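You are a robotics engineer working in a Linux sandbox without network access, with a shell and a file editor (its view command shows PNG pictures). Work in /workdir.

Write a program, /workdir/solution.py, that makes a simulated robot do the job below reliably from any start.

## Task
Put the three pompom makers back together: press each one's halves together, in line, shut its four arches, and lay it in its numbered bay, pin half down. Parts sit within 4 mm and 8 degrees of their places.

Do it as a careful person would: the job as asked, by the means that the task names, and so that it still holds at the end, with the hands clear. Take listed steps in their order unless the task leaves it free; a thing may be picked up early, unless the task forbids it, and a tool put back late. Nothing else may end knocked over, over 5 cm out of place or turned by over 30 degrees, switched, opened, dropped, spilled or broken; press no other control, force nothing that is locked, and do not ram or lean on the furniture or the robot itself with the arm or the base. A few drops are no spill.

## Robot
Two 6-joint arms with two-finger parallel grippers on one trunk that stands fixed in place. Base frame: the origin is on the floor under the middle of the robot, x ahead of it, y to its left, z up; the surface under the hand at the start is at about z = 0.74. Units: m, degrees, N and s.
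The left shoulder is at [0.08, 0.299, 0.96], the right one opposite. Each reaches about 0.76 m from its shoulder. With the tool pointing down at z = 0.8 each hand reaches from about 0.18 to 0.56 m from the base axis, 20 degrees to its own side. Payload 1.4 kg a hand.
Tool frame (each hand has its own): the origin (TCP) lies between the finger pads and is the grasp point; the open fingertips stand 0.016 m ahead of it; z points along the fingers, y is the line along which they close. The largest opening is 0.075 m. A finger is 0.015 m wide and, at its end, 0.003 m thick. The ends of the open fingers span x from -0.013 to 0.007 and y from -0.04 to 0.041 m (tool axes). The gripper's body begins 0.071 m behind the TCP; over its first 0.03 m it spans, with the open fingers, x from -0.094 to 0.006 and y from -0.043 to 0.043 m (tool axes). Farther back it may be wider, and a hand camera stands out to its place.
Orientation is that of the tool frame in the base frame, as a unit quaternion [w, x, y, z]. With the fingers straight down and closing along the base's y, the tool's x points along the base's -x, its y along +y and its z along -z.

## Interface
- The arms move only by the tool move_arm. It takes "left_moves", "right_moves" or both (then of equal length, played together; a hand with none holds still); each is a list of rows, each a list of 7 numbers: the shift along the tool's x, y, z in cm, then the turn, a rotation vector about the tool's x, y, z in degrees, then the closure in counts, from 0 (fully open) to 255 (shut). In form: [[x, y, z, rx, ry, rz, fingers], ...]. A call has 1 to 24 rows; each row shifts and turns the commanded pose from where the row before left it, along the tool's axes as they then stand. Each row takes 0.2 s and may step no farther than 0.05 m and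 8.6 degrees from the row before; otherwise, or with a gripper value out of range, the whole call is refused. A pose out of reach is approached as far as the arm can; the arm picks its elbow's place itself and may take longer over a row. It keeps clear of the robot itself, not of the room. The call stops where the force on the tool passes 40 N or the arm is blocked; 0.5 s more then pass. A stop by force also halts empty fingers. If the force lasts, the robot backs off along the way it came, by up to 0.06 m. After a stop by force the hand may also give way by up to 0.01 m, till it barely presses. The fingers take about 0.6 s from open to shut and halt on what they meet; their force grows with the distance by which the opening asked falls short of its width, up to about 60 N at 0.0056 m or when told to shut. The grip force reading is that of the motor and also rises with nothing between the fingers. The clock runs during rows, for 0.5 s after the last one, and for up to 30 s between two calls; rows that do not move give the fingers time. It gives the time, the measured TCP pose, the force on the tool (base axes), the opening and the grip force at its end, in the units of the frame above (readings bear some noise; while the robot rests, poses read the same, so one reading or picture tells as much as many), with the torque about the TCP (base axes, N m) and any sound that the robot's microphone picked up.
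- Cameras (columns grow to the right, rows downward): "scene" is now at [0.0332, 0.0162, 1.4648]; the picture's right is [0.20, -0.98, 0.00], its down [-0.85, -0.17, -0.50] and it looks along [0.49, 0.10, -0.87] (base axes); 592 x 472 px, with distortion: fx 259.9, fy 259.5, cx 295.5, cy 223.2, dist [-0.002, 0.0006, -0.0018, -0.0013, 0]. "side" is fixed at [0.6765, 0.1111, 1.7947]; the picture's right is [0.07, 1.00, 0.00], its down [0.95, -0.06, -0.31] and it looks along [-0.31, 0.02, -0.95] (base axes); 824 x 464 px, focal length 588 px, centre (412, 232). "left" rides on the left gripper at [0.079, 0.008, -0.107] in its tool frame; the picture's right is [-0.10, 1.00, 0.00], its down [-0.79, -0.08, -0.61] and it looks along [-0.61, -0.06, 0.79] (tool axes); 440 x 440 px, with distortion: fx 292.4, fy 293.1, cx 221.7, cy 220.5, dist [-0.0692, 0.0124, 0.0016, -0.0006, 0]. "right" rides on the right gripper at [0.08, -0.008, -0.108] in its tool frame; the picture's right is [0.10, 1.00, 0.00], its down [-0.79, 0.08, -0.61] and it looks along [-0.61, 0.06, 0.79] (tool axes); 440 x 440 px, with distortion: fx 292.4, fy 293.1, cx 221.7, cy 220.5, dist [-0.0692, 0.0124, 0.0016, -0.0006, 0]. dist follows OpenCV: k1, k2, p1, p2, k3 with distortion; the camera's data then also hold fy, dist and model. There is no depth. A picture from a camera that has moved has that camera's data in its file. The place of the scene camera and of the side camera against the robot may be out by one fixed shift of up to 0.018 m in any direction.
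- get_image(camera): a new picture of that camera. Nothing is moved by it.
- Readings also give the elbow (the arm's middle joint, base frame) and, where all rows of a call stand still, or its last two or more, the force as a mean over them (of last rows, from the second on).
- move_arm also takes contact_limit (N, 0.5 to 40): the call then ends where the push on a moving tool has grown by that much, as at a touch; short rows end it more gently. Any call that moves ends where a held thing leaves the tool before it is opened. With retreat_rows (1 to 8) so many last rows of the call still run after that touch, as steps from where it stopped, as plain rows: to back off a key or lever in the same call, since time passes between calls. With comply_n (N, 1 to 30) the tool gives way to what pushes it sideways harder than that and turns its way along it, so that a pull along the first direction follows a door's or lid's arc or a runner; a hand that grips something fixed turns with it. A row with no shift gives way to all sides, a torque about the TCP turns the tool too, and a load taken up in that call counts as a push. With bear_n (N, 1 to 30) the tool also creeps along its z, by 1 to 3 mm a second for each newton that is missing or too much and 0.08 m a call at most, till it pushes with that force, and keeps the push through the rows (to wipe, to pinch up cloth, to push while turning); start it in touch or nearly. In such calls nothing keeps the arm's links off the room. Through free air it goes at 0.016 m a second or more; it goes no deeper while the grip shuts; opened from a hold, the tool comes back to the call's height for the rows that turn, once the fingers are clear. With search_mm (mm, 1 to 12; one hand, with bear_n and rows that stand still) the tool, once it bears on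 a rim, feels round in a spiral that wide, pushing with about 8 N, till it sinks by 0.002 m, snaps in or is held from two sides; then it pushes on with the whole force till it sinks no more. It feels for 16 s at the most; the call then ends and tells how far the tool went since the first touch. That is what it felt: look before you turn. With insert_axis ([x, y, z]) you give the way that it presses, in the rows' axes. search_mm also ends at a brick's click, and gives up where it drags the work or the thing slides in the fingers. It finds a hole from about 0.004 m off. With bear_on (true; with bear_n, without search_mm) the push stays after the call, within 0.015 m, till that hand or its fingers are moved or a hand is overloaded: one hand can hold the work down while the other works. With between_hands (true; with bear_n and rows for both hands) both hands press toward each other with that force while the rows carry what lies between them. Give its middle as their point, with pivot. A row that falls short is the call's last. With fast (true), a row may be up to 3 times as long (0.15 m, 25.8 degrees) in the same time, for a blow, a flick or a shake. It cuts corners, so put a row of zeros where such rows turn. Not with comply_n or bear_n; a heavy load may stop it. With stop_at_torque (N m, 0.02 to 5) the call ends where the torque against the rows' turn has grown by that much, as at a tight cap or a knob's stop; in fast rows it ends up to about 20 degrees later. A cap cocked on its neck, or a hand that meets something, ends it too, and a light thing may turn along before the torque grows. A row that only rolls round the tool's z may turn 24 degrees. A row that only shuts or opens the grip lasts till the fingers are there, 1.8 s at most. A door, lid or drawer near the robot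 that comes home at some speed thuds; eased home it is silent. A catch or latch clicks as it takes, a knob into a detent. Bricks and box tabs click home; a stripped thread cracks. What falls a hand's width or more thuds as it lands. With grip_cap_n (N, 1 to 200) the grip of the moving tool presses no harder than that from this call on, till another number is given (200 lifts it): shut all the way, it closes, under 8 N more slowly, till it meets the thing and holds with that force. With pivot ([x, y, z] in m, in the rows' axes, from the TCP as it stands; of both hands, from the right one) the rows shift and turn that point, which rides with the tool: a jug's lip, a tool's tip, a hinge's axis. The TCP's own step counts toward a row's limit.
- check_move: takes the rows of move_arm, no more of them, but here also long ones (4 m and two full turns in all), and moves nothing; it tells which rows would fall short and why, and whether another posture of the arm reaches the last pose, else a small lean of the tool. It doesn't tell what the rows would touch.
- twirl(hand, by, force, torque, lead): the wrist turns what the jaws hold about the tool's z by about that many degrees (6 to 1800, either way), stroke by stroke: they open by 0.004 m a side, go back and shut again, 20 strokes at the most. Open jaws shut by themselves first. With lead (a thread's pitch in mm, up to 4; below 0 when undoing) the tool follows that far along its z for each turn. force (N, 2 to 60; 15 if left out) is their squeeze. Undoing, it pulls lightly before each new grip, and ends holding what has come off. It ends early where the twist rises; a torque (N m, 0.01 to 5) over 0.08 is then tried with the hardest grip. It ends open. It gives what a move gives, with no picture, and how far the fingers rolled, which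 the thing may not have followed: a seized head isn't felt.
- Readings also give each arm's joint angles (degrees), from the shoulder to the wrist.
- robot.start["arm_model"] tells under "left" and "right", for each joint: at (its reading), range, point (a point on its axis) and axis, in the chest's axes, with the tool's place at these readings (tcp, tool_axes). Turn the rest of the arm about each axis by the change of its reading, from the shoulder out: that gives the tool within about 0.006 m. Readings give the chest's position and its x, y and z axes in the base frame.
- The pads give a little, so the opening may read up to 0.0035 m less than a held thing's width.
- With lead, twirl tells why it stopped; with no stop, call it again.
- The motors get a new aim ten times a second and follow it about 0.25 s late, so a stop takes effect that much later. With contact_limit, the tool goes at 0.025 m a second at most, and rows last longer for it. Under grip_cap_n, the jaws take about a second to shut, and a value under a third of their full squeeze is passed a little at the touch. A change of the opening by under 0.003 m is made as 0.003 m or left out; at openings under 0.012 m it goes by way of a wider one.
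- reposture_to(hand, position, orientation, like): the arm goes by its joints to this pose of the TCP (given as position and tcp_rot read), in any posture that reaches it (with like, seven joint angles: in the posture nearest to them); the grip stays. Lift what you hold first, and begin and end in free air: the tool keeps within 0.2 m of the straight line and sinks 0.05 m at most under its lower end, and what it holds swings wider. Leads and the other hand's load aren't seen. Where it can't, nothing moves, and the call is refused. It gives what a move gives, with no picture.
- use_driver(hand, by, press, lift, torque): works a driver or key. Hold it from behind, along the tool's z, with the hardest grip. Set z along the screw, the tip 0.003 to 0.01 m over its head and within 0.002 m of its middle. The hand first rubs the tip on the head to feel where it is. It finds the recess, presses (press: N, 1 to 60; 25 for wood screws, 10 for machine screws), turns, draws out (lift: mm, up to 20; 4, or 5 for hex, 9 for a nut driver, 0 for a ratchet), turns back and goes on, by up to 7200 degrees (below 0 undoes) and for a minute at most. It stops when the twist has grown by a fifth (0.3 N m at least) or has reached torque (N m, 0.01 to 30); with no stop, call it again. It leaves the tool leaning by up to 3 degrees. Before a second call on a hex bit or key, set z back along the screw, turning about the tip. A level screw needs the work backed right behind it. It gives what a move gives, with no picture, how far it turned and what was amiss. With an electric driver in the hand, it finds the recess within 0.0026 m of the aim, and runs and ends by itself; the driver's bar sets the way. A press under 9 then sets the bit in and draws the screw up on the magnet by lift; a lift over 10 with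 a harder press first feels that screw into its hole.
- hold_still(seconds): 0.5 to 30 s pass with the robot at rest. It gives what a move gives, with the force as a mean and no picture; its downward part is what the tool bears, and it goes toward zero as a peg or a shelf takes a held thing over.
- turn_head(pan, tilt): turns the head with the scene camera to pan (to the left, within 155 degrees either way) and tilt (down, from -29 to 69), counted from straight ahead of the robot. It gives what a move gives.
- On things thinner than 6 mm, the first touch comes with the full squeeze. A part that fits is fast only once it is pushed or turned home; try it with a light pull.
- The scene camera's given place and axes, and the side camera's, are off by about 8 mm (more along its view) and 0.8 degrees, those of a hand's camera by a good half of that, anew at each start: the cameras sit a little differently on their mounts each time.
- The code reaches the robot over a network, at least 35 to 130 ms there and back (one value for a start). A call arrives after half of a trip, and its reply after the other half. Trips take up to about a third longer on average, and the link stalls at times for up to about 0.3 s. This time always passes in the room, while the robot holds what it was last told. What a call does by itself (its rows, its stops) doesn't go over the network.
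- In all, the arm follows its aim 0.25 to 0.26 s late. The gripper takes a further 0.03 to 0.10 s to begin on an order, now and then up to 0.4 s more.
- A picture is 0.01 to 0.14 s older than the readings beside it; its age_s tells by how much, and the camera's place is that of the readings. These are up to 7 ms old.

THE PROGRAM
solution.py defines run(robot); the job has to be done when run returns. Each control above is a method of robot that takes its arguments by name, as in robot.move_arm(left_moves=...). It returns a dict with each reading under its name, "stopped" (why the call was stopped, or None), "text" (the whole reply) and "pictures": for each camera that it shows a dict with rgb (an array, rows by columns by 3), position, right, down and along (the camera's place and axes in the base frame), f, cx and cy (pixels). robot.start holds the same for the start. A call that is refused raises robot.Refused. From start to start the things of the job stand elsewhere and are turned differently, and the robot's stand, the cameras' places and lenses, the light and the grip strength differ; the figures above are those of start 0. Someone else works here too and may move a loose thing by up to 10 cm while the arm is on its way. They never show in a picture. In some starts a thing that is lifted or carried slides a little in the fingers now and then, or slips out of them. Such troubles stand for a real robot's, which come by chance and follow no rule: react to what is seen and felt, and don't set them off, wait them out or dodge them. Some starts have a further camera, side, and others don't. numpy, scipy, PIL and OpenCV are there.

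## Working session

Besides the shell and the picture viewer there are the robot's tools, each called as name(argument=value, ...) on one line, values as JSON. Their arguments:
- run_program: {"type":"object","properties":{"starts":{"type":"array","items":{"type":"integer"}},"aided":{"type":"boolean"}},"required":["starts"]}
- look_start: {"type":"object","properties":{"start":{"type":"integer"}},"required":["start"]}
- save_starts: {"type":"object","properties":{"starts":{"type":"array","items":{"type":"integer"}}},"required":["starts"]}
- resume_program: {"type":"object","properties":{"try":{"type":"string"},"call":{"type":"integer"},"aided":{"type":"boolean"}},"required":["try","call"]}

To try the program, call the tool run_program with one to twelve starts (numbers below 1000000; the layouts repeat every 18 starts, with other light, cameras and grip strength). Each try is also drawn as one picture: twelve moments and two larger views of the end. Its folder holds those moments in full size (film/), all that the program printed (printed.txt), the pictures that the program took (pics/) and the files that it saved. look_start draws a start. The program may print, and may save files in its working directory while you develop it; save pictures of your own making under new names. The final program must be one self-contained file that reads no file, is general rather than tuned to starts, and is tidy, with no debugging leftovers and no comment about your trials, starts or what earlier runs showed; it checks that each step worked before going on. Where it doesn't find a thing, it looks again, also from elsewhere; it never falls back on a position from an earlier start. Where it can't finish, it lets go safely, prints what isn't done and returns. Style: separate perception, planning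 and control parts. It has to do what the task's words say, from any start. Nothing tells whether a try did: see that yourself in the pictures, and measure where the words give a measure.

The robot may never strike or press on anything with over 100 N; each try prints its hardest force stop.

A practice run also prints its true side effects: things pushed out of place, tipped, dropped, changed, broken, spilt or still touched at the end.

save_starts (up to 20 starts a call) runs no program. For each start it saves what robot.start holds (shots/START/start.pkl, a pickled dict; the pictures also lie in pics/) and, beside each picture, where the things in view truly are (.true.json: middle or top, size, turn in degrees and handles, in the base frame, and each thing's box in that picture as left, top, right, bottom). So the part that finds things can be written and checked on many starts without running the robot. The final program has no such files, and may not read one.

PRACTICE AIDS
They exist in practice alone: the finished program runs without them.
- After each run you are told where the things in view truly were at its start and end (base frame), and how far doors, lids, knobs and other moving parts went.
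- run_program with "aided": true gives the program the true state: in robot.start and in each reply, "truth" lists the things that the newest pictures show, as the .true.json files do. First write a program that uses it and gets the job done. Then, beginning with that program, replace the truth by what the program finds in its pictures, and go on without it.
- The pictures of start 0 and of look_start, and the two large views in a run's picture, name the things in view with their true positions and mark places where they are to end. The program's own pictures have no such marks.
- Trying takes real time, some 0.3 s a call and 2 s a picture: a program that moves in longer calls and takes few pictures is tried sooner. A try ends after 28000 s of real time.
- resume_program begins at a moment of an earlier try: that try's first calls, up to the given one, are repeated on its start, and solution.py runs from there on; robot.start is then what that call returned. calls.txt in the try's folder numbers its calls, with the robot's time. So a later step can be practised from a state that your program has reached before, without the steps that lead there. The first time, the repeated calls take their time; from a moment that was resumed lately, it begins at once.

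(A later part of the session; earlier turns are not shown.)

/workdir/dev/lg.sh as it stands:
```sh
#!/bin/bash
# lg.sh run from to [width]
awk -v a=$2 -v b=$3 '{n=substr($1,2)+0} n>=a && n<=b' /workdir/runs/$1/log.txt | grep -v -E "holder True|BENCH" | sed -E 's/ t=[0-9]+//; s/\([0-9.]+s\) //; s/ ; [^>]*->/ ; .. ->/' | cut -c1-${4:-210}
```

run_program(starts=[159,156,158,111,170,157], aided=true)

```text
start 159: the program ran to its end; ended at 1169 s after 600 calls; force stops 0; side effects: none; picture: runs/037_start159/film.png
truly, at the start (base frame, m): pin half middle [0.484, 0.021, 0.762], turned 95.0 degrees; pin half middle [0.557, 0.393, 0.762], turned 154.0 degrees; pin half middle [0.504, 0.277, 0.762], turned -162.0 degrees; socket half middle [0.54, -0.458, 0.757], turned 162.0 degrees; socket half middle [0.49, -0.221, 0.757], turned 16.0 degrees; socket half middle [0.521, -0.288, 0.757], turned 4.0 degrees; white first upper arch middle [0.488, -0.44, 0.754], turned to 166.0 degrees (shut 0.0, open 180.0); blue second upper arch middle [0.446, -0.296, 0.754], turned to 169.0 degrees (shut 0.0, open 180.0); teal second upper arch middle [0.428, -0.241, 0.754], turned to 170.0 degrees (shut 0.0, open 180.0); teal first lower arch middle [0.497, 0.42, 0.76], turned to 170.0 degrees (shut 0.0, open 180.0); blue first lower arch middle [0.433, 0.251, 0.761], turned to 168.0 degrees (shut 0.0, open 180.0); white second upper arch middle [0.593, -0.474, 0.754], turned to 171.0 degrees (shut 0.0, open 180.0); blue first upper arch middle [0.596, -0.28, 0.754], turned to 170.0 degrees (shut 0.0, open 180.0); teal first upper arch middle [0.553, -0.202, 0.754], turned to 168.0 degrees (shut 0.0, open 180.0); blue second lower arch middle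 [0.575, 0.304, 0.761], turned to 170.0 degrees (shut 0.0, open 180.0)
truly, at the end (base frame, m): pin half middle [0.642, 0.04, 0.77], turned -179.0 degrees; pin half middle [0.64, -0.022, 0.77], turned 179.0 degrees; pin half middle [0.639, -0.096, 0.77], turned 179.0 degrees; socket half middle [0.642, 0.04, 0.782], turned -178.0 degrees; socket half middle [0.64, -0.022, 0.782], turned -1.0 degrees; socket half middle [0.639, -0.096, 0.782], turned 0.0 degrees
truly, parts that move: white first upper arch turns from 0 (shut) to 180 (open) degrees: 166 at the start, 0 to 166 on the way, 0 at the end; blue second upper arch turns from 0 (shut) to 180 (open) degrees: 169 at the start, 0 to 169 on the way, 0 at the end; teal second upper arch turns from 0 (shut) to 180 (open) degrees: 170 at the start, 0 to 170.1 on the way, 0 at the end; teal first lower arch turns from 0 (shut) to 180 (open) degrees: 170 at the start, -0 to 170 on the way, 0 at the end; blue first lower arch turns from 0 (shut) to 180 (open) degrees: 168 at the start, -0 to 168.1 on the way, 0 at the end; white second upper arch turns from 0 (shut) to 180 (open) degrees: 171 at the start, -0 to 171 on the way, 0 at the end; blue first upper arch turns from 0 (shut) to 180 (open) degrees: 170 at the start, -0 to 170 on the way, 0 at the end; teal first upper arch turns from 0 (shut) to 180 (open) degrees: 168 at the start, -0 to 168 on the way, -0 at the end
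#186 Looking again, because the 38 mm maker does not go home on the holder.
#600 The 38 mm maker lies shut in its bay.
#600 The 48 mm maker lies shut in its bay.
#600 The 58 mm maker lies shut in its bay.
cpu 244 s, 600 calls, 1280 s real, clock 1169, rss 372 MB

start 156: the program ran to its end; ended at 1035 s after 526 calls; force stops 0; side effects: none; picture: runs/037_start156/film.png
truly, at the start (base frame, m): pin half middle [0.465, 0.092, 0.762], turned -120.0 degrees; pin half middle [0.559, 0.472, 0.76], turned 35.0 degrees; pin half middle [0.481, 0.273, 0.762], turned -120.0 degrees; socket half middle [0.486, -0.415, 0.757], turned 22.0 degrees; socket half middle [0.464, -0.343, 0.757], turned -179.0 degrees; socket half middle [0.611, -0.244, 0.757], turned 19.0 degrees; blue first lower arch middle [0.444, 0.207, 0.761], turned to 168.0 degrees (shut 0.0, open 180.0); white second lower arch middle [0.493, 0.14, 0.76], turned to 168.0 degrees (shut 0.0, open 180.0); white second upper arch middle [0.436, -0.437, 0.754], turned to 171.0 degrees (shut 0.0, open 180.0); teal first upper arch middle [0.399, -0.345, 0.754], turned to 168.0 degrees (shut 0.0, open 180.0); white first lower arch middle [0.439, 0.044, 0.76], turned to 172.0 degrees (shut 0.0, open 180.0); blue second lower arch middle [0.516, 0.34, 0.761], turned to 170.0 degrees (shut 0.0, open 180.0); work board middle [0.536, 0.02, 0.744], turned -90.0 degrees; teal second lower arch middle [0.506, 0.434, 0.765], turned to 169.0 degrees (shut 0.0, open 180.0); white first upper arch middle [0.537, -0.395, 0.754], turned to 166.0 degrees (shut 0.0, open 180.0); teal second upper arch middle [0.529, -0.34, 0.754], turned to 170.0 degrees (shut 0.0, open 180.0)
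truly, at the end (base frame, m): pin half middle [0.641, 0.092, 0.77], turned -1.0 degrees; pin half middle [0.641, 0.026, 0.77], turned -1.0 degrees; socket half middle [0.641, 0.092, 0.782], turned -180.0 degrees; socket half middle [0.641, 0.026, 0.782], turned 180.0 degrees; socket half middle [0.64, -0.047, 0.782], turned -1.0 degrees; pompom kit box middle [0.444, -0.759, 0.758], turned 3.0 degrees
truly, parts that move: blue first lower arch turns from 0 (shut) to 180 (open) degrees: 168 at the start, -0 to 168 on the way, -0 at the end; white second lower arch turns from 0 (shut) to 180 (open) degrees: 168 at the start, -0 to 168 on the way, 0 at the end; white second upper arch turns from 0 (shut) to 180 (open) degrees: 171 at the start, -0 to 171 on the way, 0 at the end; teal first upper arch turns from 0 (shut) to 180 (open) degrees: 168 at the start, -0 to 168 on the way, 0 at the end; white first lower arch turns from 0 (shut) to 180 (open) degrees: 172 at the start, -0 to 172 on the way, 0 at the end; blue second lower arch turns from 0 (shut) to 180 (open) degrees: 170 at the start, -0 to 170 on the way, -0 at the end; teal second lower arch turns from 0 (shut) to 180 (open) degrees: 169 at the start, -0 to 169 on the way, 0 at the end; white first upper arch turns from 0 (shut) to 180 (open) degrees: 166 at the start, 0 to 166 on the way, 0 at the end
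#526 The 38 mm maker lies shut in its bay.
#526 The 48 mm maker lies shut in its bay.
#526 The 58 mm maker lies shut in its bay.
cpu 185 s, 526 calls, 1070 s real, clock 1035, rss 358 MB

start 158: the program ran to its end; ended at 1989 s after 841 calls; force stops 0; side effects: pom on the floor; pom half on the floor; picture: runs/037_start158/film.png
truly, at the start (base frame, m): pin half middle [0.452, 0.174, 0.762], turned -129.0 degrees; pin half middle [0.581, 0.377, 0.762], turned 11.0 degrees; pin half middle [0.521, 0.282, 0.762], turned 6.0 degrees; socket half middle [0.533, -0.423, 0.757], turned 93.0 degrees; socket half middle [0.571, -0.153, 0.757], turned -172.0 degrees; socket half middle [0.582, -0.245, 0.757], turned -169.0 degrees; white first upper arch middle [0.532, -0.368, 0.759], turned to 166.0 degrees (shut 0.0, open 180.0); white second upper arch middle [0.538, -0.477, 0.749], turned to 171.0 degrees (shut 0.0, open 180.0); blue first upper arch middle [0.508, -0.263, 0.754], turned to 170.0 degrees (shut 0.0, open 180.0); blue second lower arch middle [0.446, 0.271, 0.761], turned to 170.0 degrees (shut 0.0, open 180.0); teal second lower arch middle [0.517, 0.363, 0.76], turned to 169.0 degrees (shut 0.0, open 180.0); teal first upper arch middle [0.506, -0.163, 0.754], turned to 168.0 degrees (shut 0.0, open 180.0); white second lower arch middle [0.487, 0.217, 0.76], turned to 168.0 degrees (shut 0.0, open 180.0); pompom kit box middle [0.444, -0.759, 0.758], turned 3.0 degrees; white first lower arch middle [0.418, 0.13, 0.76], turned to 172.0 degrees (shut 0.0, open 180.0)
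truly, at the end (base frame, m): pin half middle [0.314, 0.052, 0.014], turned 92.0 degrees; pin half middle [0.64, 0.026, 0.77], turned 0.0 degrees; pin half middle [0.641, -0.047, 0.77], turned -2.0 degrees; socket half middle [0.326, 0.053, 0.014], turned 92.0 degrees; socket half middle [0.64, 0.026, 0.782], turned -179.0 degrees; socket half middle [0.641, -0.047, 0.782], turned 178.0 degrees; pompom kit box middle [0.444, -0.759, 0.758], turned 3.0 degrees
truly, parts that move: white first upper arch turns from 0 (shut) to 180 (open) degrees: 166 at the start, 162.3 to 180 on the way, 179.3 at the end; white second upper arch turns from 0 (shut) to 180 (open) degrees: 171 at the start, 169.4 to 171.1 on the way, 170.4 at the end; blue first upper arch turns from 0 (shut) to 180 (open) degrees: 170 at the start, -0 to 170.1 on the way, 0 at the end; blue second lower arch turns from 0 (shut) to 180 (open) degrees: 170 at the start, -0 to 170 on the way, 0 at the end; teal second lower arch turns from 0 (shut) to 180 (open) degrees: 169 at the start, -0 to 180 on the way, -0 at the end; teal first upper arch turns from 0 (shut) to 180 (open) degrees: 168 at the start, -0 to 168 on the way, -0 at the end; white second lower arch turns from 0 (shut) to 180 (open) degrees: 168 at the start, 168 to 169.2 on the way, 169.2 at the end; white first lower arch turns from 0 (shut) to 180 (open) degrees: 172 at the start, 172 to 180 on the way, 180 at the end
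#90 Looking again, because the 38 mm maker is not where it was.
#112 Looking again, because not all parts were found.
#132 Looking again, because not all parts were found.
#251 Looking again, because the 48 mm maker is not where it was.
#288 Looking again, because the grip on the 48 mm maker failed.
#325 Looking again, because the grip on the 48 mm maker failed.
#471 Looking again, because not all parts were found.
#491 Looking again, because not all parts were found.
#511 Looking again, because not all parts were found.
#699 Looking again, because not all parts were found.
#719 Looking again, because not all parts were found.
#739 Looking again, because not all parts were found.
#759 Looking again, because not all parts were found.
#779 Looking again, because not all parts were found.
#799 Looking again, because not all parts were found.
#819 Looking again, because not all parts were found.
#839 Looking again, because not all parts were found.
#841 The 38 mm maker is NOT done.
#841 The 48 mm maker lies shut in its bay.
#841 The 58 mm maker lies shut in its bay.
cpu 663 s, 841 calls, 2159 s real, clock 1989, rss 391 MB

start 111: the program ran to its end; ended at 931 s after 488 calls; force stops 0; side effects: none; picture: runs/037_start111/film.png
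truly, at the start (base frame, m): pin half middle [0.436, 0.08, 0.762], turned 83.0 degrees; pin half middle [0.601, 0.445, 0.762], turned -135.0 degrees; pin half middle [0.48, 0.328, 0.762], turned -38.0 degrees; socket half middle [0.544, -0.364, 0.757], turned -174.0 degrees; socket half middle [0.452, -0.087, 0.757], turned 156.0 degrees; socket half middle [0.508, -0.257, 0.757], turned 149.0 degrees; white first upper arch middle [0.489, -0.369, 0.754], turned to 166.0 degrees (shut 0.0, open 180.0); blue second lower arch middle [0.418, 0.372, 0.761], turned to 170.0 degrees (shut 0.0, open 180.0); blue first upper arch middle [0.442, -0.22, 0.754], turned to 170.0 degrees (shut 0.0, open 180.0); blue second upper arch middle [0.574, -0.294, 0.754], turned to 169.0 degrees (shut 0.0, open 180.0); white second upper arch middle [0.599, -0.357, 0.754], turned to 171.0 degrees (shut 0.0, open 180.0); pompom kit box middle [0.444, -0.709, 0.758], turned 3.0 degrees; teal first lower arch middle [0.556, 0.397, 0.76], turned to 170.0 degrees (shut 0.0, open 180.0); teal first upper arch middle [0.392, -0.062, 0.754], turned to 168.0 degrees (shut 0.0, open 180.0); blue first lower arch middle [0.541, 0.283, 0.761], turned to 168.0 degrees (shut 0.0, open 180.0); teal second upper arch middle [0.513, -0.111, 0.754], turned to 170.0 degrees (shut 0.0, open 180.0)
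truly, at the end (base frame, m): pin half middle [0.641, 0.141, 0.77], turned -176.0 degrees; pin half middle [0.64, 0.076, 0.77], turned 179.0 degrees; pin half middle [0.641, 0.003, 0.77], turned 1.0 degrees; socket half middle [0.641, 0.141, 0.782], turned 3.0 degrees; socket half middle [0.64, 0.076, 0.782], turned 179.0 degrees; socket half middle [0.641, 0.003, 0.782], turned -179.0 degrees; pompom kit box middle [0.444, -0.709, 0.758], turned 3.0 degrees
truly, parts that move: white first upper arch turns from 0 (shut) to 180 (open) degrees: 166 at the start, -0 to 166 on the way, 0 at the end; blue second lower arch turns from 0 (shut) to 180 (open) degrees: 170 at the start, -0 to 170.2 on the way, 0 at the end; blue first upper arch turns from 0 (shut) to 180 (open) degrees: 170 at the start, -0 to 170 on the way, -0 at the end; blue second upper arch turns from 0 (shut) to 180 (open) degrees: 169 at the start, -0 to 169.1 on the way, 0 at the end; white second upper arch turns from 0 (shut) to 180 (open) degrees: 171 at the start, 0 to 171.1 on the way, 0 at the end; teal first lower arch turns from 0 (shut) to 180 (open) degrees: 170 at the start, -0 to 170 on the way, 0 at the end; teal first upper arch turns from 0 (shut) to 180 (open) degrees: 168 at the start, -0 to 168 on the way, 0 at the end; blue first lower arch turns from 0 (shut) to 180 (open) degrees: 168 at the start, 0 to 168.1 on the way, 0 at the end
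#488 The 38 mm maker lies shut in its bay.
#488 The 48 mm maker lies shut in its bay.
#488 The 58 mm maker lies shut in its bay.
cpu 185 s, 488 calls, 1016 s real, clock 931, rss 345 MB

start 170: the program ran to its end; ended at 981 s after 502 calls; force stops 0; side effects: none; picture: runs/037_start170/film.png
truly, at the start (base frame, m): pin half middle [0.581, 0.292, 0.762], turned -13.0 degrees; pin half middle [0.599, 0.182, 0.762], turned 168.0 degrees; pin half middle [0.517, 0.076, 0.762], turned -166.0 degrees; socket half middle [0.522, -0.569, 0.757], turned -60.0 degrees; socket half middle [0.482, -0.224, 0.757], turned 107.0 degrees; socket half middle [0.565, -0.469, 0.757], turned -28.0 degrees; blue first lower arch middle [0.444, 0.056, 0.761], turned to 168.0 degrees (shut 0.0, open 180.0); teal first lower arch middle [0.535, 0.194, 0.76], turned to 170.0 degrees (shut 0.0, open 180.0); blue second upper arch middle [0.497, -0.435, 0.754], turned to 169.0 degrees (shut 0.0, open 180.0); white second upper arch middle [0.493, -0.522, 0.754], turned to 171.0 degrees (shut 0.0, open 180.0); white second lower arch middle [0.527, 0.305, 0.76], turned to 168.0 degrees (shut 0.0, open 180.0); blue second lower arch middle [0.59, 0.097, 0.761], turned to 170.0 degrees (shut 0.0, open 180.0); teal second upper arch middle [0.503, -0.286, 0.754], turned to 170.0 degrees (shut 0.0, open 180.0); white first upper arch middle [0.549, -0.617, 0.754], turned to 166.0 degrees (shut 0.0, open 180.0); teal first upper arch middle [0.462, -0.162, 0.754], turned to 168.0 degrees (shut 0.0, open 180.0); white first lower arch middle [0.635, 0.281, 0.76], turned to 172.0 degrees (shut 0.0, open 180.0)
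truly, at the end (base frame, m): pin half middle [0.64, -0.057, 0.77], turned -1.0 degrees; pin half middle [0.641, -0.123, 0.77], turned -1.0 degrees; pin half middle [0.64, -0.195, 0.77], turned -1.0 degrees; socket half middle [0.64, -0.057, 0.782], turned 0.0 degrees; socket half middle [0.641, -0.123, 0.782], turned -1.0 degrees; socket half middle [0.64, -0.195, 0.782], turned -1.0 degrees
truly, parts that move: blue first lower arch turns from 0 (shut) to 180 (open) degrees: 168 at the start, -0 to 168 on the way, 0 at the end; teal first lower arch turns from 0 (shut) to 180 (open) degrees: 170 at the start, -0 to 170.1 on the way, 0 at the end; blue second upper arch turns from 0 (shut) to 180 (open) degrees: 169 at the start, -0 to 169.1 on the way, 0 at the end; white second upper arch turns from 0 (shut) to 180 (open) degrees: 171 at the start, -0 to 171 on the way, 0 at the end; white second lower arch turns from 0 (shut) to 180 (open) degrees: 168 at the start, -0 to 168.1 on the way, 0 at the end; blue second lower arch turns from 0 (shut) to 180 (open) degrees: 170 at the start, -0 to 170 on the way, 0 at the end; teal second upper arch turns from 0 (shut) to 180 (open) degrees: 170 at the start, -0 to 170 on the way, 0 at the end; white first upper arch turns from 0 (shut) to 180 (open) degrees: 166 at the start, -0 to 166 on the way, 0 at the end
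#502 The 38 mm maker lies shut in its bay.
#502 The 48 mm maker lies shut in its bay.
#502 The 58 mm maker lies shut in its bay.
cpu 165 s, 502 calls, 1040 s real, clock 981, rss 351 MB

start 157: the program ran to its end; ended at 909 s after 491 calls; force stops 0; side effects: none; picture: runs/037_start157/film.png
truly, at the start (base frame, m): pin half middle [0.395, 0.044, 0.762], turned 74.0 degrees; pin half middle [0.462, 0.344, 0.762], turned -24.0 degrees; pin half middle [0.535, 0.219, 0.762], turned -171.0 degrees; socket half middle [0.402, -0.489, 0.757], turned -144.0 degrees; socket half middle [0.438, -0.133, 0.757], turned -73.0 degrees; socket half middle [0.516, -0.415, 0.757], turned -57.0 degrees; white first upper arch middle [0.357, -0.52, 0.754], turned to 166.0 degrees (shut 0.0, open 180.0); white second upper arch middle [0.446, -0.455, 0.754], turned to 171.0 degrees (shut 0.0, open 180.0); white first lower arch middle [0.409, 0.097, 0.76], turned to 172.0 degrees (shut 0.0, open 180.0); white second lower arch middle [0.379, -0.009, 0.76], turned to 168.0 degrees (shut 0.0, open 180.0); blue second upper arch middle [0.472, -0.353, 0.754], turned to 169.0 degrees (shut 0.0, open 180.0); blue first lower arch middle [0.46, 0.206, 0.761], turned to 168.0 degrees (shut 0.0, open 180.0); teal second upper arch middle [0.417, -0.071, 0.754], turned to 170.0 degrees (shut 0.0, open 180.0); blue first upper arch middle [0.56, -0.476, 0.754], turned to 170.0 degrees (shut 0.0, open 180.0); teal first upper arch middle [0.458, -0.195, 0.754], turned to 168.0 degrees (shut 0.0, open 180.0); work board middle [0.486, -0.08, 0.744], turned -90.0 degrees
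truly, at the end (base frame, m): pin half middle [0.59, -0.011, 0.77], turned -179.0 degrees; pin half middle [0.589, -0.075, 0.77], turned -1.0 degrees; pin half middle [0.589, -0.148, 0.77], turned 179.0 degrees; socket half middle [0.59, -0.011, 0.782], turned 2.0 degrees; socket half middle [0.589, -0.075, 0.782], turned 0.0 degrees; socket half middle [0.589, -0.148, 0.782], turned 0.0 degrees
truly, parts that move: white first upper arch turns from 0 (shut) to 180 (open) degrees: 166 at the start, -0 to 166 on the way, 0 at the end; white second upper arch turns from 0 (shut) to 180 (open) degrees: 171 at the start, 0 to 171 on the way, 0 at the end; white first lower arch turns from 0 (shut) to 180 (open) degrees: 172 at the start, -0 to 172 on the way, 0 at the end; white second lower arch turns from 0 (shut) to 180 (open) degrees: 168 at the start, -0 to 168 on the way, 0 at the end; blue second upper arch turns from 0 (shut) to 180 (open) degrees: 169 at the start, 0 to 169 on the way, 0 at the end; blue first lower arch turns from 0 (shut) to 180 (open) degrees: 168 at the start, -0 to 168 on the way, 0 at the end; teal second upper arch turns from 0 (shut) to 180 (open) degrees: 170 at the start, -0 to 170 on the way, 0 at the end; blue first upper arch turns from 0 (shut) to 180 (open) degrees: 170 at the start, -0 to 170 on the way, 0 at the end
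#491 The 38 mm maker lies shut in its bay.
#491 The 48 mm maker lies shut in its bay.
#491 The 58 mm maker lies shut in its bay.
cpu 157 s, 491 calls, 975 s real, clock 909, rss 358 MB
```

```bash
cd /workdir; dev/lg.sh 037_start158 0 112 230; dev/lg.sh 037_start158 225 330 230
```

```text
#1  fingers l 0.95[3.8 -1.8 -6.6 | -0.6 0.1 -0.5]
#3  fingers r 0.92[6.2 -3.0 -10.3 | 0.3 -0.2 0.1]
#5  board (550.0,18.0,0.0 yaw 0.0 tilt 0.0) None
#23 SURVEY 22 fits [0.94, 0.86, 0.86, 0.84, 0.84, 0.92, 0.95, 0.79, 0.78, 0.85, 0.85, 0.83, 0.83, 0.91, 0.96, 0.85, 0.85, 0.73, 0.8, 0.74, 0.71, 0.87]
#23     H (617.9,27.6,0.8 yaw 1.4 tilt 0.2) [] lm4 chi 1.0/0.8 err [-12.06  10.57   0.82] 1 tt0
#23     p58 (503.1,290.0,16.9 yaw 7.3 tilt 1.4) [168. 170.] lm1 chi 1.8/0.0 err [-17.93   7.96   0.87] 1 tt0
#23     s58 (576.8,-237.0,-0.2 yaw 12.4 tilt 1.2) [169. 170.] lm1 chi 1.5/0.0 err [-5.16  8.04 -0.24] 1 tt0
#23     p48 (562.0,386.6,17.0 yaw 13.2 tilt 0.4) [170. 169.] lm1 chi 0.9/0.0 err [-19.03   9.58   1.01] 2 tt0
#23     s48 (567.2,-145.2,-1.8 yaw 9.0 tilt 0.7) [170. 168.] lm1 chi 0.7/0.0 err [-3.83  7.82 -1.8 ] 1 tt0
#23     p38 (440.8,180.4,14.4 yaw 52.1 tilt 0.2) [168. 172.] lm1 chi 0.9/0.0 err [-11.16   6.4   -1.6 ] 1 tt0
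#23     s38 (535.6,-418.9,-0.9 yaw 93.4 tilt 4.7) [166. 171.] lm1 chi 4.9/0.0 err [ 2.3   4.12 -0.92] 0 tt5
#23 ROUTE p38 left cost 0.3 pitch 0 head -100 True (440.8,180.4,14.4 yaw 52.1 tilt 0.2) -> (437.5,-32.0,16.0 yaw -55.0 tilt 0.0)
#26  locate l p38 0.96[-2.8 -2.0 0.9 | -0.3 -0.0 -0.6] -> (439.7,179.1,15.8 yaw 51.2 tilt 0.1) [168. 172.] lm2 chi 0.3/0.7 err [-12.29   5.1   -0.2 ] 0 tt0
#28  locate l p38 0.94[0.2 -0.0 -0.4 | -0.1 0.1 -0.0] -> (439.6,179.3,15.8 yaw 51.3 tilt 0.2) [168. 172.] lm3 chi 0.4/0.4 err [-12.38   5.29  -0.23] 0 tt0
#37  shut l gap 8.0
#39  load l p38 0.91[-0.6 0.1 1.0 | -0.1 0.0 -0.4] gap 8.0 err [-12.37   6.15   1.89] 1 tt1
#41  load l p38 0.91[0.0 -0.1 0.1 | -0.2 0.2 -0.1] gap 8.0 err [-7.98  4.85  2.66] 1 tt0
#48  locate l p38 0.94[2.3 1.2 1.2 | -0.1 0.1 -0.3] -> (439.6,-31.0,17.2 yaw -55.4 tilt 0.1) [168. 172.] lm1 chi 1.0/0.0 err [-6.38  5.95  1.16] 1 tt0
#48 ROUTE s38 right cost 0.9 pitch 10 head -0 True (535.6,-418.9,-0.9 yaw 93.4 tilt 4.7) -> (439.6,-31.0,17.2 yaw 124.6 tilt 0.0)
#53  locate r s38 0.83[-3.9 1.1 3.9 | -0.7 -0.6 0.7] -> (533.0,-420.8,1.4 yaw 94.2 tilt 2.7) [166. 174.] lm2 chi 3.9/1.1 err [-0.34  2.2   1.36] 1 tt5
#55  locate r s38 0.76[2.2 0.9 0.3 | -0.3 0.6 -0.1] -> (536.2,-421.7,1.0 yaw 94.2 tilt 1.7) [166. 173.] lm3 chi 1.9/0.7 err [2.89 1.34 0.99] 1 tt5
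#61  shut r gap 26.5
#63  load r s38 0.63[3.5 -0.1 -0.7 | 4.7 -7.0 0.4] ; 0.67[3.4 -0.7 0.1 | 3.5 -6.2 0.6] ; 0.67[3.4 -0.8 0.2 | 3.5 -6.1 0.6] gap 26.5 err [1.49 0.65 0.13] 1 tt10
#65  locate r p38 0.96[3.4 4.3 -3.5 | -1.1 -1.1 0.9] 0.79[-0.2 0.4 -0.7 | 0.8 -0.8 -0.7] -> (441.9,-26.5,15.6 yaw 125.5 tilt 0.5) [171. 167.] lm1 chi 0.8/0.0 err [-4.09 10.5  -0.35] 1 tt0
#67  over [[0.81, 0.79], [0.8, 0.79], [0.81, 0.79]] rel [2.5 4.8 20.3 | 1.2 -0.6 -0.1] true [ 2.33  4.67 21.    0.  ]
#72  over [[0.86, 0.84], [0.86, 0.84], [0.8, 0.84]] rel [0.3 0.2 12.4 | -0.1 -0.4 -0.1] true [ 0.33  0.   13.    0.  ]
#73  lowered (441.5,-29.5,16.4 yaw 125.6 tilt 0.4) (441.9,-26.5,15.6 yaw 125.5 tilt 0.5) [1.9, 1.9, 3.7] ''
#74    heard  snap
#74  bear r 24 [-1.7, -2.6, 22.4] (438.8,-28.4,10.7 yaw 125.6 tilt 0.6) ' snap'
#77  lies False 0.00[-2.9 -0.6 -4.4 | -0.4 0.6 1.3] [ 0.   -0.67  1.    1.  ]
#78  load r m38 0.80[0.3 0.3 0.0 | 1.5 -1.2 -0.2] gap 26.5 err [-0.83  7.43  0.6 ] 2 tt3
#86  locate r m38 0.83[-0.4 0.6 -0.1 | -0.8 1.3 0.4] -> (443.6,-25.5,15.8 yaw 125.8 tilt 0.5) [168. 167. 166. 171.] lm1 chi 0.8/0.0 err [-6.08  8.84 -0.15] 3 tt0
#86 JOINED 38 [0.   0.33 1.   1.  ]
#87  shut r gap 9.4
#90  locate r m38 FAILED 0.03[24.3 33.4 -5.1 | -5.9 8.0 13.1] ; .. -> (443.6,-25.5,15.8 yaw -54.2 tilt 0.5) [167. 168. 171. 166.] -- err [ 13.58  46.84 -59.15] -66 tt43
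#90 SHUT 38 FAILED [173.6, 168.3, 162.6, 171.1]
#90 !!! Looking again, because the 38 mm maker is not where it was.
#112 SURVEY 84 fits [0.92, 0.94, 0.92, 0.95, 0.0, 0.0, 0.56, 0.6, 0.57, 0.55, 0.62, 0.76, 0.58, 0.68, 0.57, 0.78, 0.59, 0.66, 0.56, 0.63, 0.56, 0.45, 0.52, 0.75, 0.57, 0.68, 0.85, 0.83, 0.72, 0.72, 0.41, 0.55, 0.66, 0.73, 0.58, 0.
#112     H (618.8,24.6,2.3 yaw 1.0 tilt 0.4) [] lm8 chi 1.6/1.0 err [-11.17   7.59   2.33] 1 tt0
#112     p58 (504.8,289.4,18.1 yaw 7.2 tilt 1.3) [168. 170.] lm2 chi 1.6/0.1 err [-16.24   7.44   2.07] 1 tt0
#112     s58 (576.8,-238.9,-2.2 yaw 12.3 tilt 2.5) [169. 170.] lm2 chi 1.8/0.2 err [-5.2   6.08 -2.15] 1 tt0
#112     p48 (562.8,385.5,16.6 yaw 13.0 tilt 0.4) [170. 169.] lm2 chi 0.7/0.5 err [-18.24   8.47   0.57] 2 tt0
#112     s48 (568.2,-146.2,-2.1 yaw 8.8 tilt 2.2) [171. 168.] lm2 chi 1.2/0.2 err [-2.82  6.82 -2.12] 1 tt0
#112 !!! Looking again, because not all parts were found.
#225  shut l gap 0.3
#228  locate l m48 0.85[-3.0 -1.2 -0.9 | -0.4 -0.3 -0.2] -> (439.8,-5.7,21.6 yaw -70.6 tilt 18.6) [172. 167. 171. 168.] lm3 chi 32.8/3.1 err [-10.87   4.     1.57] 1 tt18
#232  bear r 10 [-2.3, -0.2, 8.8] (444.8,-18.1,50.8 yaw -175.7 tilt 37.0) ''
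#242  bear l 10 [2.3, -1.4, 7.0] (441.0,6.1,49.5 yaw -175.4 tilt 34.2) ''
#248    heard  thud, thud
#251  locate r m48 FAILED 0.13[15.7 46.2 -12.6 | 4.9 -4.4 2.0] ; .. -> (443.4,-5.0,23.1 yaw -70.5 tilt 0.0) [5. 5. 5. 5.] -- err [ 22.02 -21.31   7.12] 64 tt0
#251 SHUT 48 FAILED [153.4, 179.9, 0.0, 146.5]
#251 !!! Looking again, because the 48 mm maker is not where it was.
#273 SURVEY 85 fits [0.93, 0.92, 0.0, 0.0, 0.85, 0.85, 0.89, 0.64, 0.64, 0.71, 0.68, 0.55, 0.44, 0.65, 0.68, 0.3, 0.48, 0.0, 0.0, 0.73, 0.72, 0.0, 0.08, 0.0, 0.0, 0.36, 0.22, 0.23, 0.46, 0.61, 0.67, 0.39, 0.52, 0.59, 0.22, 0.65, 0
#273     H (619.0,24.8,1.8 yaw 0.8 tilt 0.1) [] lm20 chi 1.0/0.7 err [-11.03   7.8    1.81] 1 tt0
#273     p58 (507.2,289.7,16.3 yaw 7.2 tilt 0.5) [168. 170.] lm5 chi 0.6/0.6 err [-13.78   7.66   0.34] 1 tt0
#273     s58 (576.5,-239.0,-0.9 yaw 12.0 tilt 2.0) [169. 170.] lm5 chi 1.5/0.3 err [-5.48  5.95 -0.92] 1 tt0
#273     m48 (412.9,21.7,16.1 yaw -131.8 tilt 0.3) [152. 179. 146.  -0.] lm1 chi 0.5/0.0 err [-8.43  5.35  0.1 ] 2 tt0
#273     s38 (691.4,-191.9,10.6 yaw 91.3 tilt 6.1) [163.  62.] lm1 chi 1.3/0.0 err [ 349.43 -187.22  753.62] -1 tt90
#273 ROUTE m48 left cost 5.6 pitch 10 head 15 True (412.9,21.7,16.1 yaw -131.8 tilt 0.3) -> (450.0,-7.0,16.0 yaw -70.0 tilt 0.0)
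#277  locate l m48 0.89[-1.8 -2.2 -0.6 | -0.7 0.3 -1.0] -> (411.7,20.5,15.4 yaw -132.6 tilt 0.5) [153. 179. 147.   0.] lm2 chi 1.0/0.9 err [-9.65  4.21 -0.65] 1 tt0
#279  locate l m48 0.87[0.2 0.4 0.5 | 0.4 0.2 0.2] -> (411.9,21.0,15.9 yaw -132.4 tilt 0.1) [153. 179. 147.   0.] lm3 chi 0.3/0.2 err [-9.39  4.67 -0.15] 2 tt0
#288  shut l gap 40.6
#288 !!! Looking again, because the grip on the 48 mm maker failed.
#311 SURVEY 97 fits [0.94, 0.93, 0.88, 0.81, 0.82, 0.71, 0.69, 0.71, 0.71, 0.54, 0.36, 0.68, 0.68, 0.14, 0.34, 0.73, 0.54, 0.53, 0.51, 0.63, 0.64, 0.36, 0.47, 0.52, 0.45, 0.48, 0.48, 0.48, 0.47, 0.22, 0.25, 0.71, 0.7, 0.56, 0.36, 
#311     H (617.8,24.4,1.8 yaw 0.8 tilt 0.2) [] lm24 chi 1.1/0.8 err [-12.21   7.45   1.84] 1 tt0
#311     p58 (506.9,289.8,16.2 yaw 7.0 tilt 0.3) [168. 170.] lm6 chi 0.4/0.6 err [-14.07   7.82   0.16] 1 tt0
#311     s58 (578.0,-239.7,-2.8 yaw 12.2 tilt 1.5) [169. 170.] lm6 chi 1.4/0.2 err [-4.    5.29 -2.76] 1 tt0
#311     m48 (410.8,22.2,15.8 yaw -131.9 tilt 0.4) [152. 179. 147.  -0.] lm4 chi 0.6/1.1 err [-8.82  4.88 -0.19] 2 tt0
#311     p38 (697.3,-199.1,24.7 yaw 95.7 tilt 3.4) [173.  -1.] lm1 chi 1.3/0.0 err [ 353.99 -197.76  756.72] 4 tt90
#311 ROUTE m48 right cost 5.8 pitch 10 head -165 True (410.8,22.2,15.8 yaw -131.9 tilt 0.4) -> (437.5,-82.0,16.0 yaw 125.0 tilt 0.0)
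#314  locate r m48 0.86[-0.6 1.2 1.1 | 0.9 1.3 -0.1] -> (410.8,22.6,16.6 yaw -131.9 tilt 1.0) [153. 179. 147.  -0.] lm5 chi 1.5/0.9 err [-8.88  5.29  0.61] 2 tt0
#316  locate r m48 0.82[0.3 0.2 0.2 | 0.0 0.0 -0.2] -> (411.2,22.6,16.6 yaw -132.2 tilt 1.0) [153. 179. 147.  -0.] lm6 chi 1.4/0.5 err [-8.52  5.3   0.64] 2 tt0
#325  shut r gap 40.6
#325 !!! Looking again, because the grip on the 48 mm maker failed.
```

```bash
cd /workdir; wc -l src/*.py; cat src/8_job.py
```

```text
   126 src/0_head.py
   253 src/1_shapes.py
   312 src/2_fit.py
   262 src/3_find.py
   189 src/4_calib.py
   213 src/5_control.py
   353 src/6_plan.py
   208 src/7_scene.py
   364 src/8_job.py
  2280 total


# =============================================================================================
# The job
# =============================================================================================

INNER_STATIONS, OUTER_STATIONS = (0.0, 0.16), (0.32, 0.42)          # of the survey, sideways from the board's middle
HEAD_POSES = ((0, 55), (25, 55), (-25, 55), (0, 65), (0, 40))       # pan and tilt in degrees
PRESS_FORCES, LATCHING_FORCE = (24, 29), 50                         # newtons
GRIPPED_WITHIN, LATCHED_WITHIN = 3.5 * MM, 1.2 * MM                 # of the width that the fingers should read
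MAX_SETBACKS, MAX_SETBACKS_IN_A_ROW = 20, 8


@dataclass(frozen=True)
class Fitting:
    """How a part goes home: lined up at some height within some play along x and y,
    and sent a little beyond its seat; it may stay this short of it."""
    hover: float
    play: tuple
    beyond: float
    short: float


PIN_FIT = Fitting(13 * MM, (0.8 * MM, 0.8 * MM), 2 * MM, 6 * MM)
BAY_FIT = Fitting(20 * MM, (1.4 * MM, 0.9 * MM), 5 * MM, 2.4 * MM)


class Job:
    def __init__(self, robot):
        self.robot = robot
        self.hands = left, right = [Hand(robot, side) for side in SIDES]
        left.partner, right.partner = right, left
        self.scene, self.swept, self.seated = Scene(self.hands), set(), set()
        self.things = self.scene.things
        self.begun = dict.fromkeys(SIZES, 0)
        self.setbacks_in_a_row, self.chance = 0, np.random.default_rng(0)

    def whim(self, count):
        return self.chance.random(count) * np.clip(0.5 * (self.setbacks_in_a_row - 1), 0, 3)

    def planner(self):
        return Planner(self.hands, self.scene.board, self.things, self.whim)

    # ----- Looking round

    def get_ready(self):
        """Clears the head's view, lets each camera see its own fingers, and finds the board."""
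        for hand in self.hands:
            hand.open()
            hand.park()
            self.scene.see_fingers(hand)
        for pan, tilt in HEAD_POSES:
            self.robot.turn_head(pan=pan, tilt=tilt)
            self.scene.see_board(self.robot.get_image(camera="scene")["pictures"]["scene"])
            if self.scene.board is not None:
                return
        raise Setback("the board was not found")

    def survey(self):
        """Looks the whole board over with both hands' cameras."""
        views, holder_seen = [], False
        first = min(self.hands, key=lambda hand: hand.parked)
        first.partner.park()
        for hand, outward in product((first, first.partner), INNER_STATIONS + OUTER_STATIONS):
            hand.open()
            hand.go(survey_pose(hand, self.scene.board, outward, self.whim))
            views.append(self.scene.look(hand))
            if outward in INNER_STATIONS:
                holder_seen |= self.scene.search_holder(views[-1])
        if not holder_seen:
            raise Setback("the holder was not found")
        self.scene.search_parts(views)
        self.seated = {size for size in self.seated if self.in_bay(size, (9 * MM, 9 * MM, 6 * MM), 10 * DEG)}

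    def in_bay(self, size, within, askew):
        maker = self.things.get((size, "maker"))
        if not maker or not is_shut(maker):
            return False
        offset = bay_offset(self.things[HOLDER].pose, maker, size)
        return (np.abs(offset[:3]) < within).all() and np.abs(offset[3:]).max() < askew

    # ----- Taking and setting down

    def take(self, name, transfer):
        """Grips a part under the camera's eye and lifts it."""
        hand, hold, place = transfer.hand, transfer.hold, self.approach(name, transfer)
        grip = place @ transfer.grip
        hand.move(grip, step=4 * MM)
        hand.nudge(grip, 1.2 * MM)
        hand.shut(hold.force)
        if abs(hand.gap - hold.width) > GRIPPED_WITHIN:
            raise Setback(f"the grip on the {title(name)} failed")
        hand.load = Load(name, self.scene.remove(name).at(inverse(hand.pose) @ place), hand.gap, hand.pose)
        hand.move(raised(hand.pose, (transfer.path[0] - place)[2, 3]), step=0.01)
        self.scene.see_load(hand)

    def approach(self, name, transfer):
        """Measures a part from afar and from close by, brings the fingers just short of their grip, and gives its place."""
        hand = transfer.hand
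        hand.partner.park()
        hand.open()
        hand.go(self.things[name].pose @ transfer.grip @ FAR_LOOK)
        hand.move(settled(self.scene.locate(hand, name, 0.03).pose) @ transfer.grip @ NEAR_LOOK, step=0.015)
        place = settled(self.scene.locate(hand, name).pose)
        hand.open(transfer.hold.opening)
        hand.move(place @ transfer.grip @ JUST_SHORT, step=0.01)
        hand.nudge(place @ transfer.grip @ JUST_SHORT, slack=2)
        return place

    def release(self, hand):
        """Lets go of the load where it is and draws the hand back."""
        self.things[hand.load.name] = hand.carried
        hand.move(hand.pose, touching=True)
        hand.open(hand.gap + 15 * MM)
        hand.rise(0.05)
        hand.open()

    def set_down(self, hand, place):
        name = hand.load.name
        hand.move(raised(hand.holding_at(place), 8 * MM), step=0.01)
        hand.move(raised(hand.holding_at(place), -4 * MM), step=3 * MM, touching=True)
        self.release(hand)
        self.scene.locate(hand, name)

    def fetch(self, name, goal, base=None):
        """Gets a part into a hand with a grip that suits the goal, setting it down on the way if need be."""
        for _ in range(3):
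            transfer = self.planner().route(name, goal, base)
            self.take(name, transfer)
            if transfer.final:
                return transfer
            self.deliver(transfer)
        raise Setback(f"no good grip on the {title(name)} was found")

    def deliver(self, transfer):
        hand = transfer.hand
        hand.move(*hand.holding_at(transfer.path[1:-1]))
        self.scene.see_load(hand)
        self.set_down(hand, transfer.path[-1])

    def lower_onto(self, hand, base, seat, fitting):
        """Lines the load up over its seat on the base and lowers it home."""
        def holding(height):
            return raised(hand.holding_at(home), height)

        home = levelled(self.things[base].pose) @ seat
        hand.move(holding(fitting.hover + 15 * MM), holding(fitting.hover + 2 * MM), step=0.01)
        for leniency in np.r_[1, 1, np.linspace(1, 2, 10)]:
            home = self.scene.see_over(hand, base) @ seat
            offset = difference(home, hand.carried.pose)
            if hand.arm.reach(holding(0))[ELBOW] < LEAST_BEND + 5 * DEG:
                break
            askew, astray = np.abs(offset[3:]).max(), np.abs(offset[:3] - (0, 0, fitting.hover)).max()
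            if askew > 3 * DEG * leniency or astray > 8 * MM * leniency:
                hand.move(holding(fitting.hover + 2 * MM), step=0.01)
            elif np.linalg.norm(offset[:2] @ home[:2, :2] / fitting.play) > leniency:
                hand.nudge(pose((0, 0, fitting.hover) - offset[:3]) @ hand.pose, 0.4 * MM, slack=3)
            else:
                hand.move(raised(hand.pose, -offset[2] - fitting.beyond), step=2 * MM, touching=True)
                if (hand.carried.pose - home)[2, 3] < fitting.short * np.sqrt(leniency) or "snap" in hand.heard:
                    return
                hand.move(raised(hand.pose, fitting.hover), holding(fitting.hover + 2 * MM), step=4 * MM)
        raise Setback(f"the {title(hand.load.name)} does not go home on the {title(base)}")

    # ----- The three steps for each maker

    def join(self, size):
        """Sets the socket half on the pin, presses it home, and lifts it to see that the pin half comes along."""
        pin, socket = (size, "pin"), (size, "socket")
        stacked = socket in company(self.things, pin)
        transfer = self.fetch(socket, levelled(self.things[pin].pose), pin)
        hand = transfer.hand
        self.things[pin] = self.things[pin].facing(yaw_of(transfer.path[-1]))
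        way = hand.holding_at(transfer.path[1:-1])
        beside = outlook(hand, way[-1], self.things[pin])
        hand.move(*way[:-1], beside)
        presses = 0
        while not (presses or stacked) or self.scene.still_lies(hand, pin):
            if presses == 3:
                raise Setback(f"the halves of the {title((size, 'maker'))} do not hold together")
            self.scene.locate(hand, pin, 0.03)
            self.lower_onto(hand, pin, np.eye(4), PIN_FIT)
            self.scene.calibration.forget(pin)
            hand.load.rest = hand.pose
            for force in PRESS_FORCES:
                hand.bear_down(force, hand.load.body.pose[:3, 3])
                if "snap" in hand.heard:
                    break
            hand.move(raised(hand.load.rest, 25 * MM), step=5 * MM)
            hand.move(beside, step=0.01)
            presses += 1
        lower = self.scene.remove(pin)
        maker = joined(size, lower, hand.carried)
        hand.load = replace(hand.load, name=(size, "maker"), body=maker.at(hand.load.body.pose))
        self.scene.joined.add(size)
        self.scene.see_load(hand)
        hand.move(way[-1], step=0.015)
        self.set_down(hand, levelled(lower.pose))

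    def shut(self, size):
        """Sweeps both ends shut, and once more, a little farther, where an arch still stands open."""
        name = size, "maker"
        self.things[name] = self.things[name].facing(BENCH_YAW)
        sweepers = self.hands
        for last_angle in SWEEP_END * np.array([1, 1.6, 2.2]):
            leans = self.planner().leans_at(size, levelled(self.things[name].pose))
            places = self.stand_by(name, leans)
            for hand in sweepers:
                self.sweep(hand, size, places, leans, last_angle)
            self.scene.calibration.forget(name)
            self.things[name] = Body(part_mesh(size, "maker"), places[hand], np.full(4, 5 * DEG))
            hand.partner.park()
            gaps = self.scene.locate(hand, name, swing=0.2).angles.reshape(2, 2).max(0)
            sweepers = [hand for hand in self.hands if gaps[SWEPT_END[hand.side]] > 13 * DEG]
            if not sweepers:
                break
        if not is_shut(self.things[name]):
            raise Setback(f"the arches of the {title(name)} are not shut")
        self.swept.add(size)

    def stand_by(self, name, leans):
        """Brings both hands, fingers shut, over a maker; gives its place as each hand sees it."""
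        seen = {}
        for hand in sorted(self.hands, key=lambda hand: hand.parked):
            hand.shut(20)
            hand.go(levelled(self.things[name].pose) @ HUB_TOP @ leans[hand.side] @ HUB_LOOK)
            place = self.scene.locate(hand, name, 0.03).pose
            seen[hand] = inverse(hand.pose) @ place
        return {hand: levelled(hand.pose @ seen[hand]) for hand in self.hands}

    @staticmethod
    def sweep(hand, size, places, leans, last_angle):
        """The hand pushes the two arches of its end round their hinge, while its partner holds the hub down."""
        def at(angle):
            return places[hand] @ sweep_point(size, hand.side, angle) @ leans[hand.side]

        helper, start = hand.partner, hand.pose
        hub = places[helper] @ HUB_TOP @ leans[helper.side]
        helper.move(raised(hub, 15 * MM), step=0.015)
        helper.nudge(raised(hub, 15 * MM), slack=2)
        helper.move(raised(hub, -2 * MM), step=3 * MM, touching=True)
        helper.bear_down(10)
        hand.move(raised(at(SWEEP_START), 0.04))
        hand.move(at(SWEEP_START), step=0.01, touching=True)
        hand.move(*map(at, np.linspace(SWEEP_START, 20 * DEG, 21)[1:]), step=0.015, touching=True)
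        hand.move(*map(at, np.linspace(20 * DEG, last_angle, 7)[1:]), touching=True)
        hand.move(at(25 * DEG), raised(at(25 * DEG), 0.04), start, step=0.01)
        helper.move(raised(hub, 20 * MM), hub @ HUB_LOOK, step=0.015)

    def latch(self, name):
        """Pinches all four arches at once; they are only as narrow as the ring when they are latched."""
        pinch = self.planner().pinch(name)
        hand, hold = pinch.hand, pinch.hold
        hand.move(self.approach(name, pinch) @ pinch.grip, step=4 * MM)
        self.scene.calibration.forget(name)
        hand.shut(hold.force)
        if hand.gap > hold.width + LATCHED_WITHIN:
            for force in (LATCHING_FORCE, hold.force):
                hand.open(hold.opening)
                hand.shut(force)
        if not -GRIPPED_WITHIN < hand.gap - hold.width < LATCHED_WITHIN:
            self.swept.discard(name[0])
            raise Setback(f"the arches of the {title(name)} are not shut")
        self.things[name] = Body(self.things[name].mesh, self.things[name].pose, np.zeros(4))
        hand.open(hold.opening)
        hand.rise(0.055)

    def seat(self, size):
        """Lays the maker in its bay and looks whether it lies there."""
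        name = size, "maker"
        if not company(self.things, name):
            self.latch(name)
        transfer = self.fetch(name, bay_pose(self.things[HOLDER].pose, size), HOLDER)
        hand = transfer.hand
        flipped = abs(wrap(yaw_of(transfer.path[-1]) - yaw_of(self.things[HOLDER].pose))) > np.pi / 2
        way = hand.holding_at(transfer.path[1:-1])
        hand.move(*way[:-2], ahead_of(way[-1], -65 * MM, up=15 * MM))
        self.scene.locate(hand, HOLDER, 0.03)
        hand.move(way[-1])
        self.lower_onto(hand, HOLDER, bay_pose(np.eye(4), size) @ turn(z=np.pi * flipped), BAY_FIT)
        self.release(hand)
        self.scene.locate(hand, name, 4 * MM)
        if not self.in_bay(size, (7 * MM, 5 * MM, 3.5 * MM), 5 * DEG):
            raise Setback(f"the {title(name)} does not lie in its bay")
        self.seated.add(size)

    def finish_one(self):
        """Takes the maker that is easiest now through all the steps that it still needs."""
        todo = [size for size in SIZES if size not in self.seated]
        seen = set(self.things)
        at_hand = [size for size in todo if (size, "maker") in seen or {(size, "pin"), (size, "socket")} <= seen]
        if not at_hand or at_hand != todo and self.setbacks_in_a_row < 3:
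            raise Setback("not all parts were found")
        for size in self.swept.intersection(at_hand) if self.setbacks_in_a_row < 4 else ():
            if (size, "maker") in self.things and is_shut(self.things[size, "maker"]):
                return self.seat(size)
        for size in at_hand:
            if (size, "pin") in self.things and (size, "socket") in company(self.things, (size, "pin")):
                return self.join(size)
        planner = self.planner()
        benches = {size: planner.bench(size) for size in at_hand}
        size = min(benches, key=lambda size: benches[size].cost + self.begun[size])
        bench = benches[size]
        if not np.isfinite(bench.cost):
            raise Setback("there is no room to work")
        self.begun[size] += 1
        for name in bench.blockers:
            self.deliver(self.fetch(name, self.planner().aside(name, apply(bench.place, sweep_zone(size)))))
        lower = (size, "maker") if (size, "maker") in self.things else (size, "pin")
        if np.abs(difference(levelled(self.things[lower].facing(BENCH_YAW).pose), bench.place)).max() > 1e-3:
            self.deliver(self.fetch(lower, bench.place))
        if lower[1] == "pin":
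            self.join(size)
        self.shut(size)
        self.seat(size)

    # ----- Setbacks

    def let_go(self, hand):
        """Puts back what the hand holds and brings the hand clear."""
        if hand.load:
            hand.rise(BOARD_TOP + 0.075 - hand.pose[2, 3])
            hand.go(raised(hand.load.rest, 0.05))
            hand.move(hand.load.rest, step=4 * MM, touching=True)
            self.release(hand)
        if hand.gap > 3 * MM and hand.closure == 255:
            hand.open(hand.gap + 15 * MM)
        hand.rise(BOARD_TOP + 0.09 - hand.pose[2, 3])
        hand.park()
        hand.open()

    def clear_hands(self):
        for hand in self.hands:
            for attempt in range(6):
                try:
                    self.let_go(hand)
                    break
                except Exception as trouble:
                    print(f"While letting go: {trouble}.")
                    if attempt >= 3:
                        hand.load = None

    def run(self):
        setbacks = 0
        while setbacks < MAX_SETBACKS and self.setbacks_in_a_row < MAX_SETBACKS_IN_A_ROW:
            try:
                if self.scene.board is None:
                    self.get_ready()
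                self.survey()
                if len(self.seated) == len(SIZES):
                    break
                self.finish_one()
                self.setbacks_in_a_row = 0
            except Exception as trouble:        # whatever went wrong, the hands let go and the job starts from a fresh look
                print(f"Looking again, because {trouble}.")
                setbacks, self.setbacks_in_a_row = setbacks + 1, self.setbacks_in_a_row + 1
                self.clear_hands()
        self.clear_hands()
        for size in SIZES:
            print(f"The {title((size, 'maker'))} " + ("lies shut in its bay." if size in self.seated else "is NOT done."))


def run(robot):
    Job(robot).run()
```

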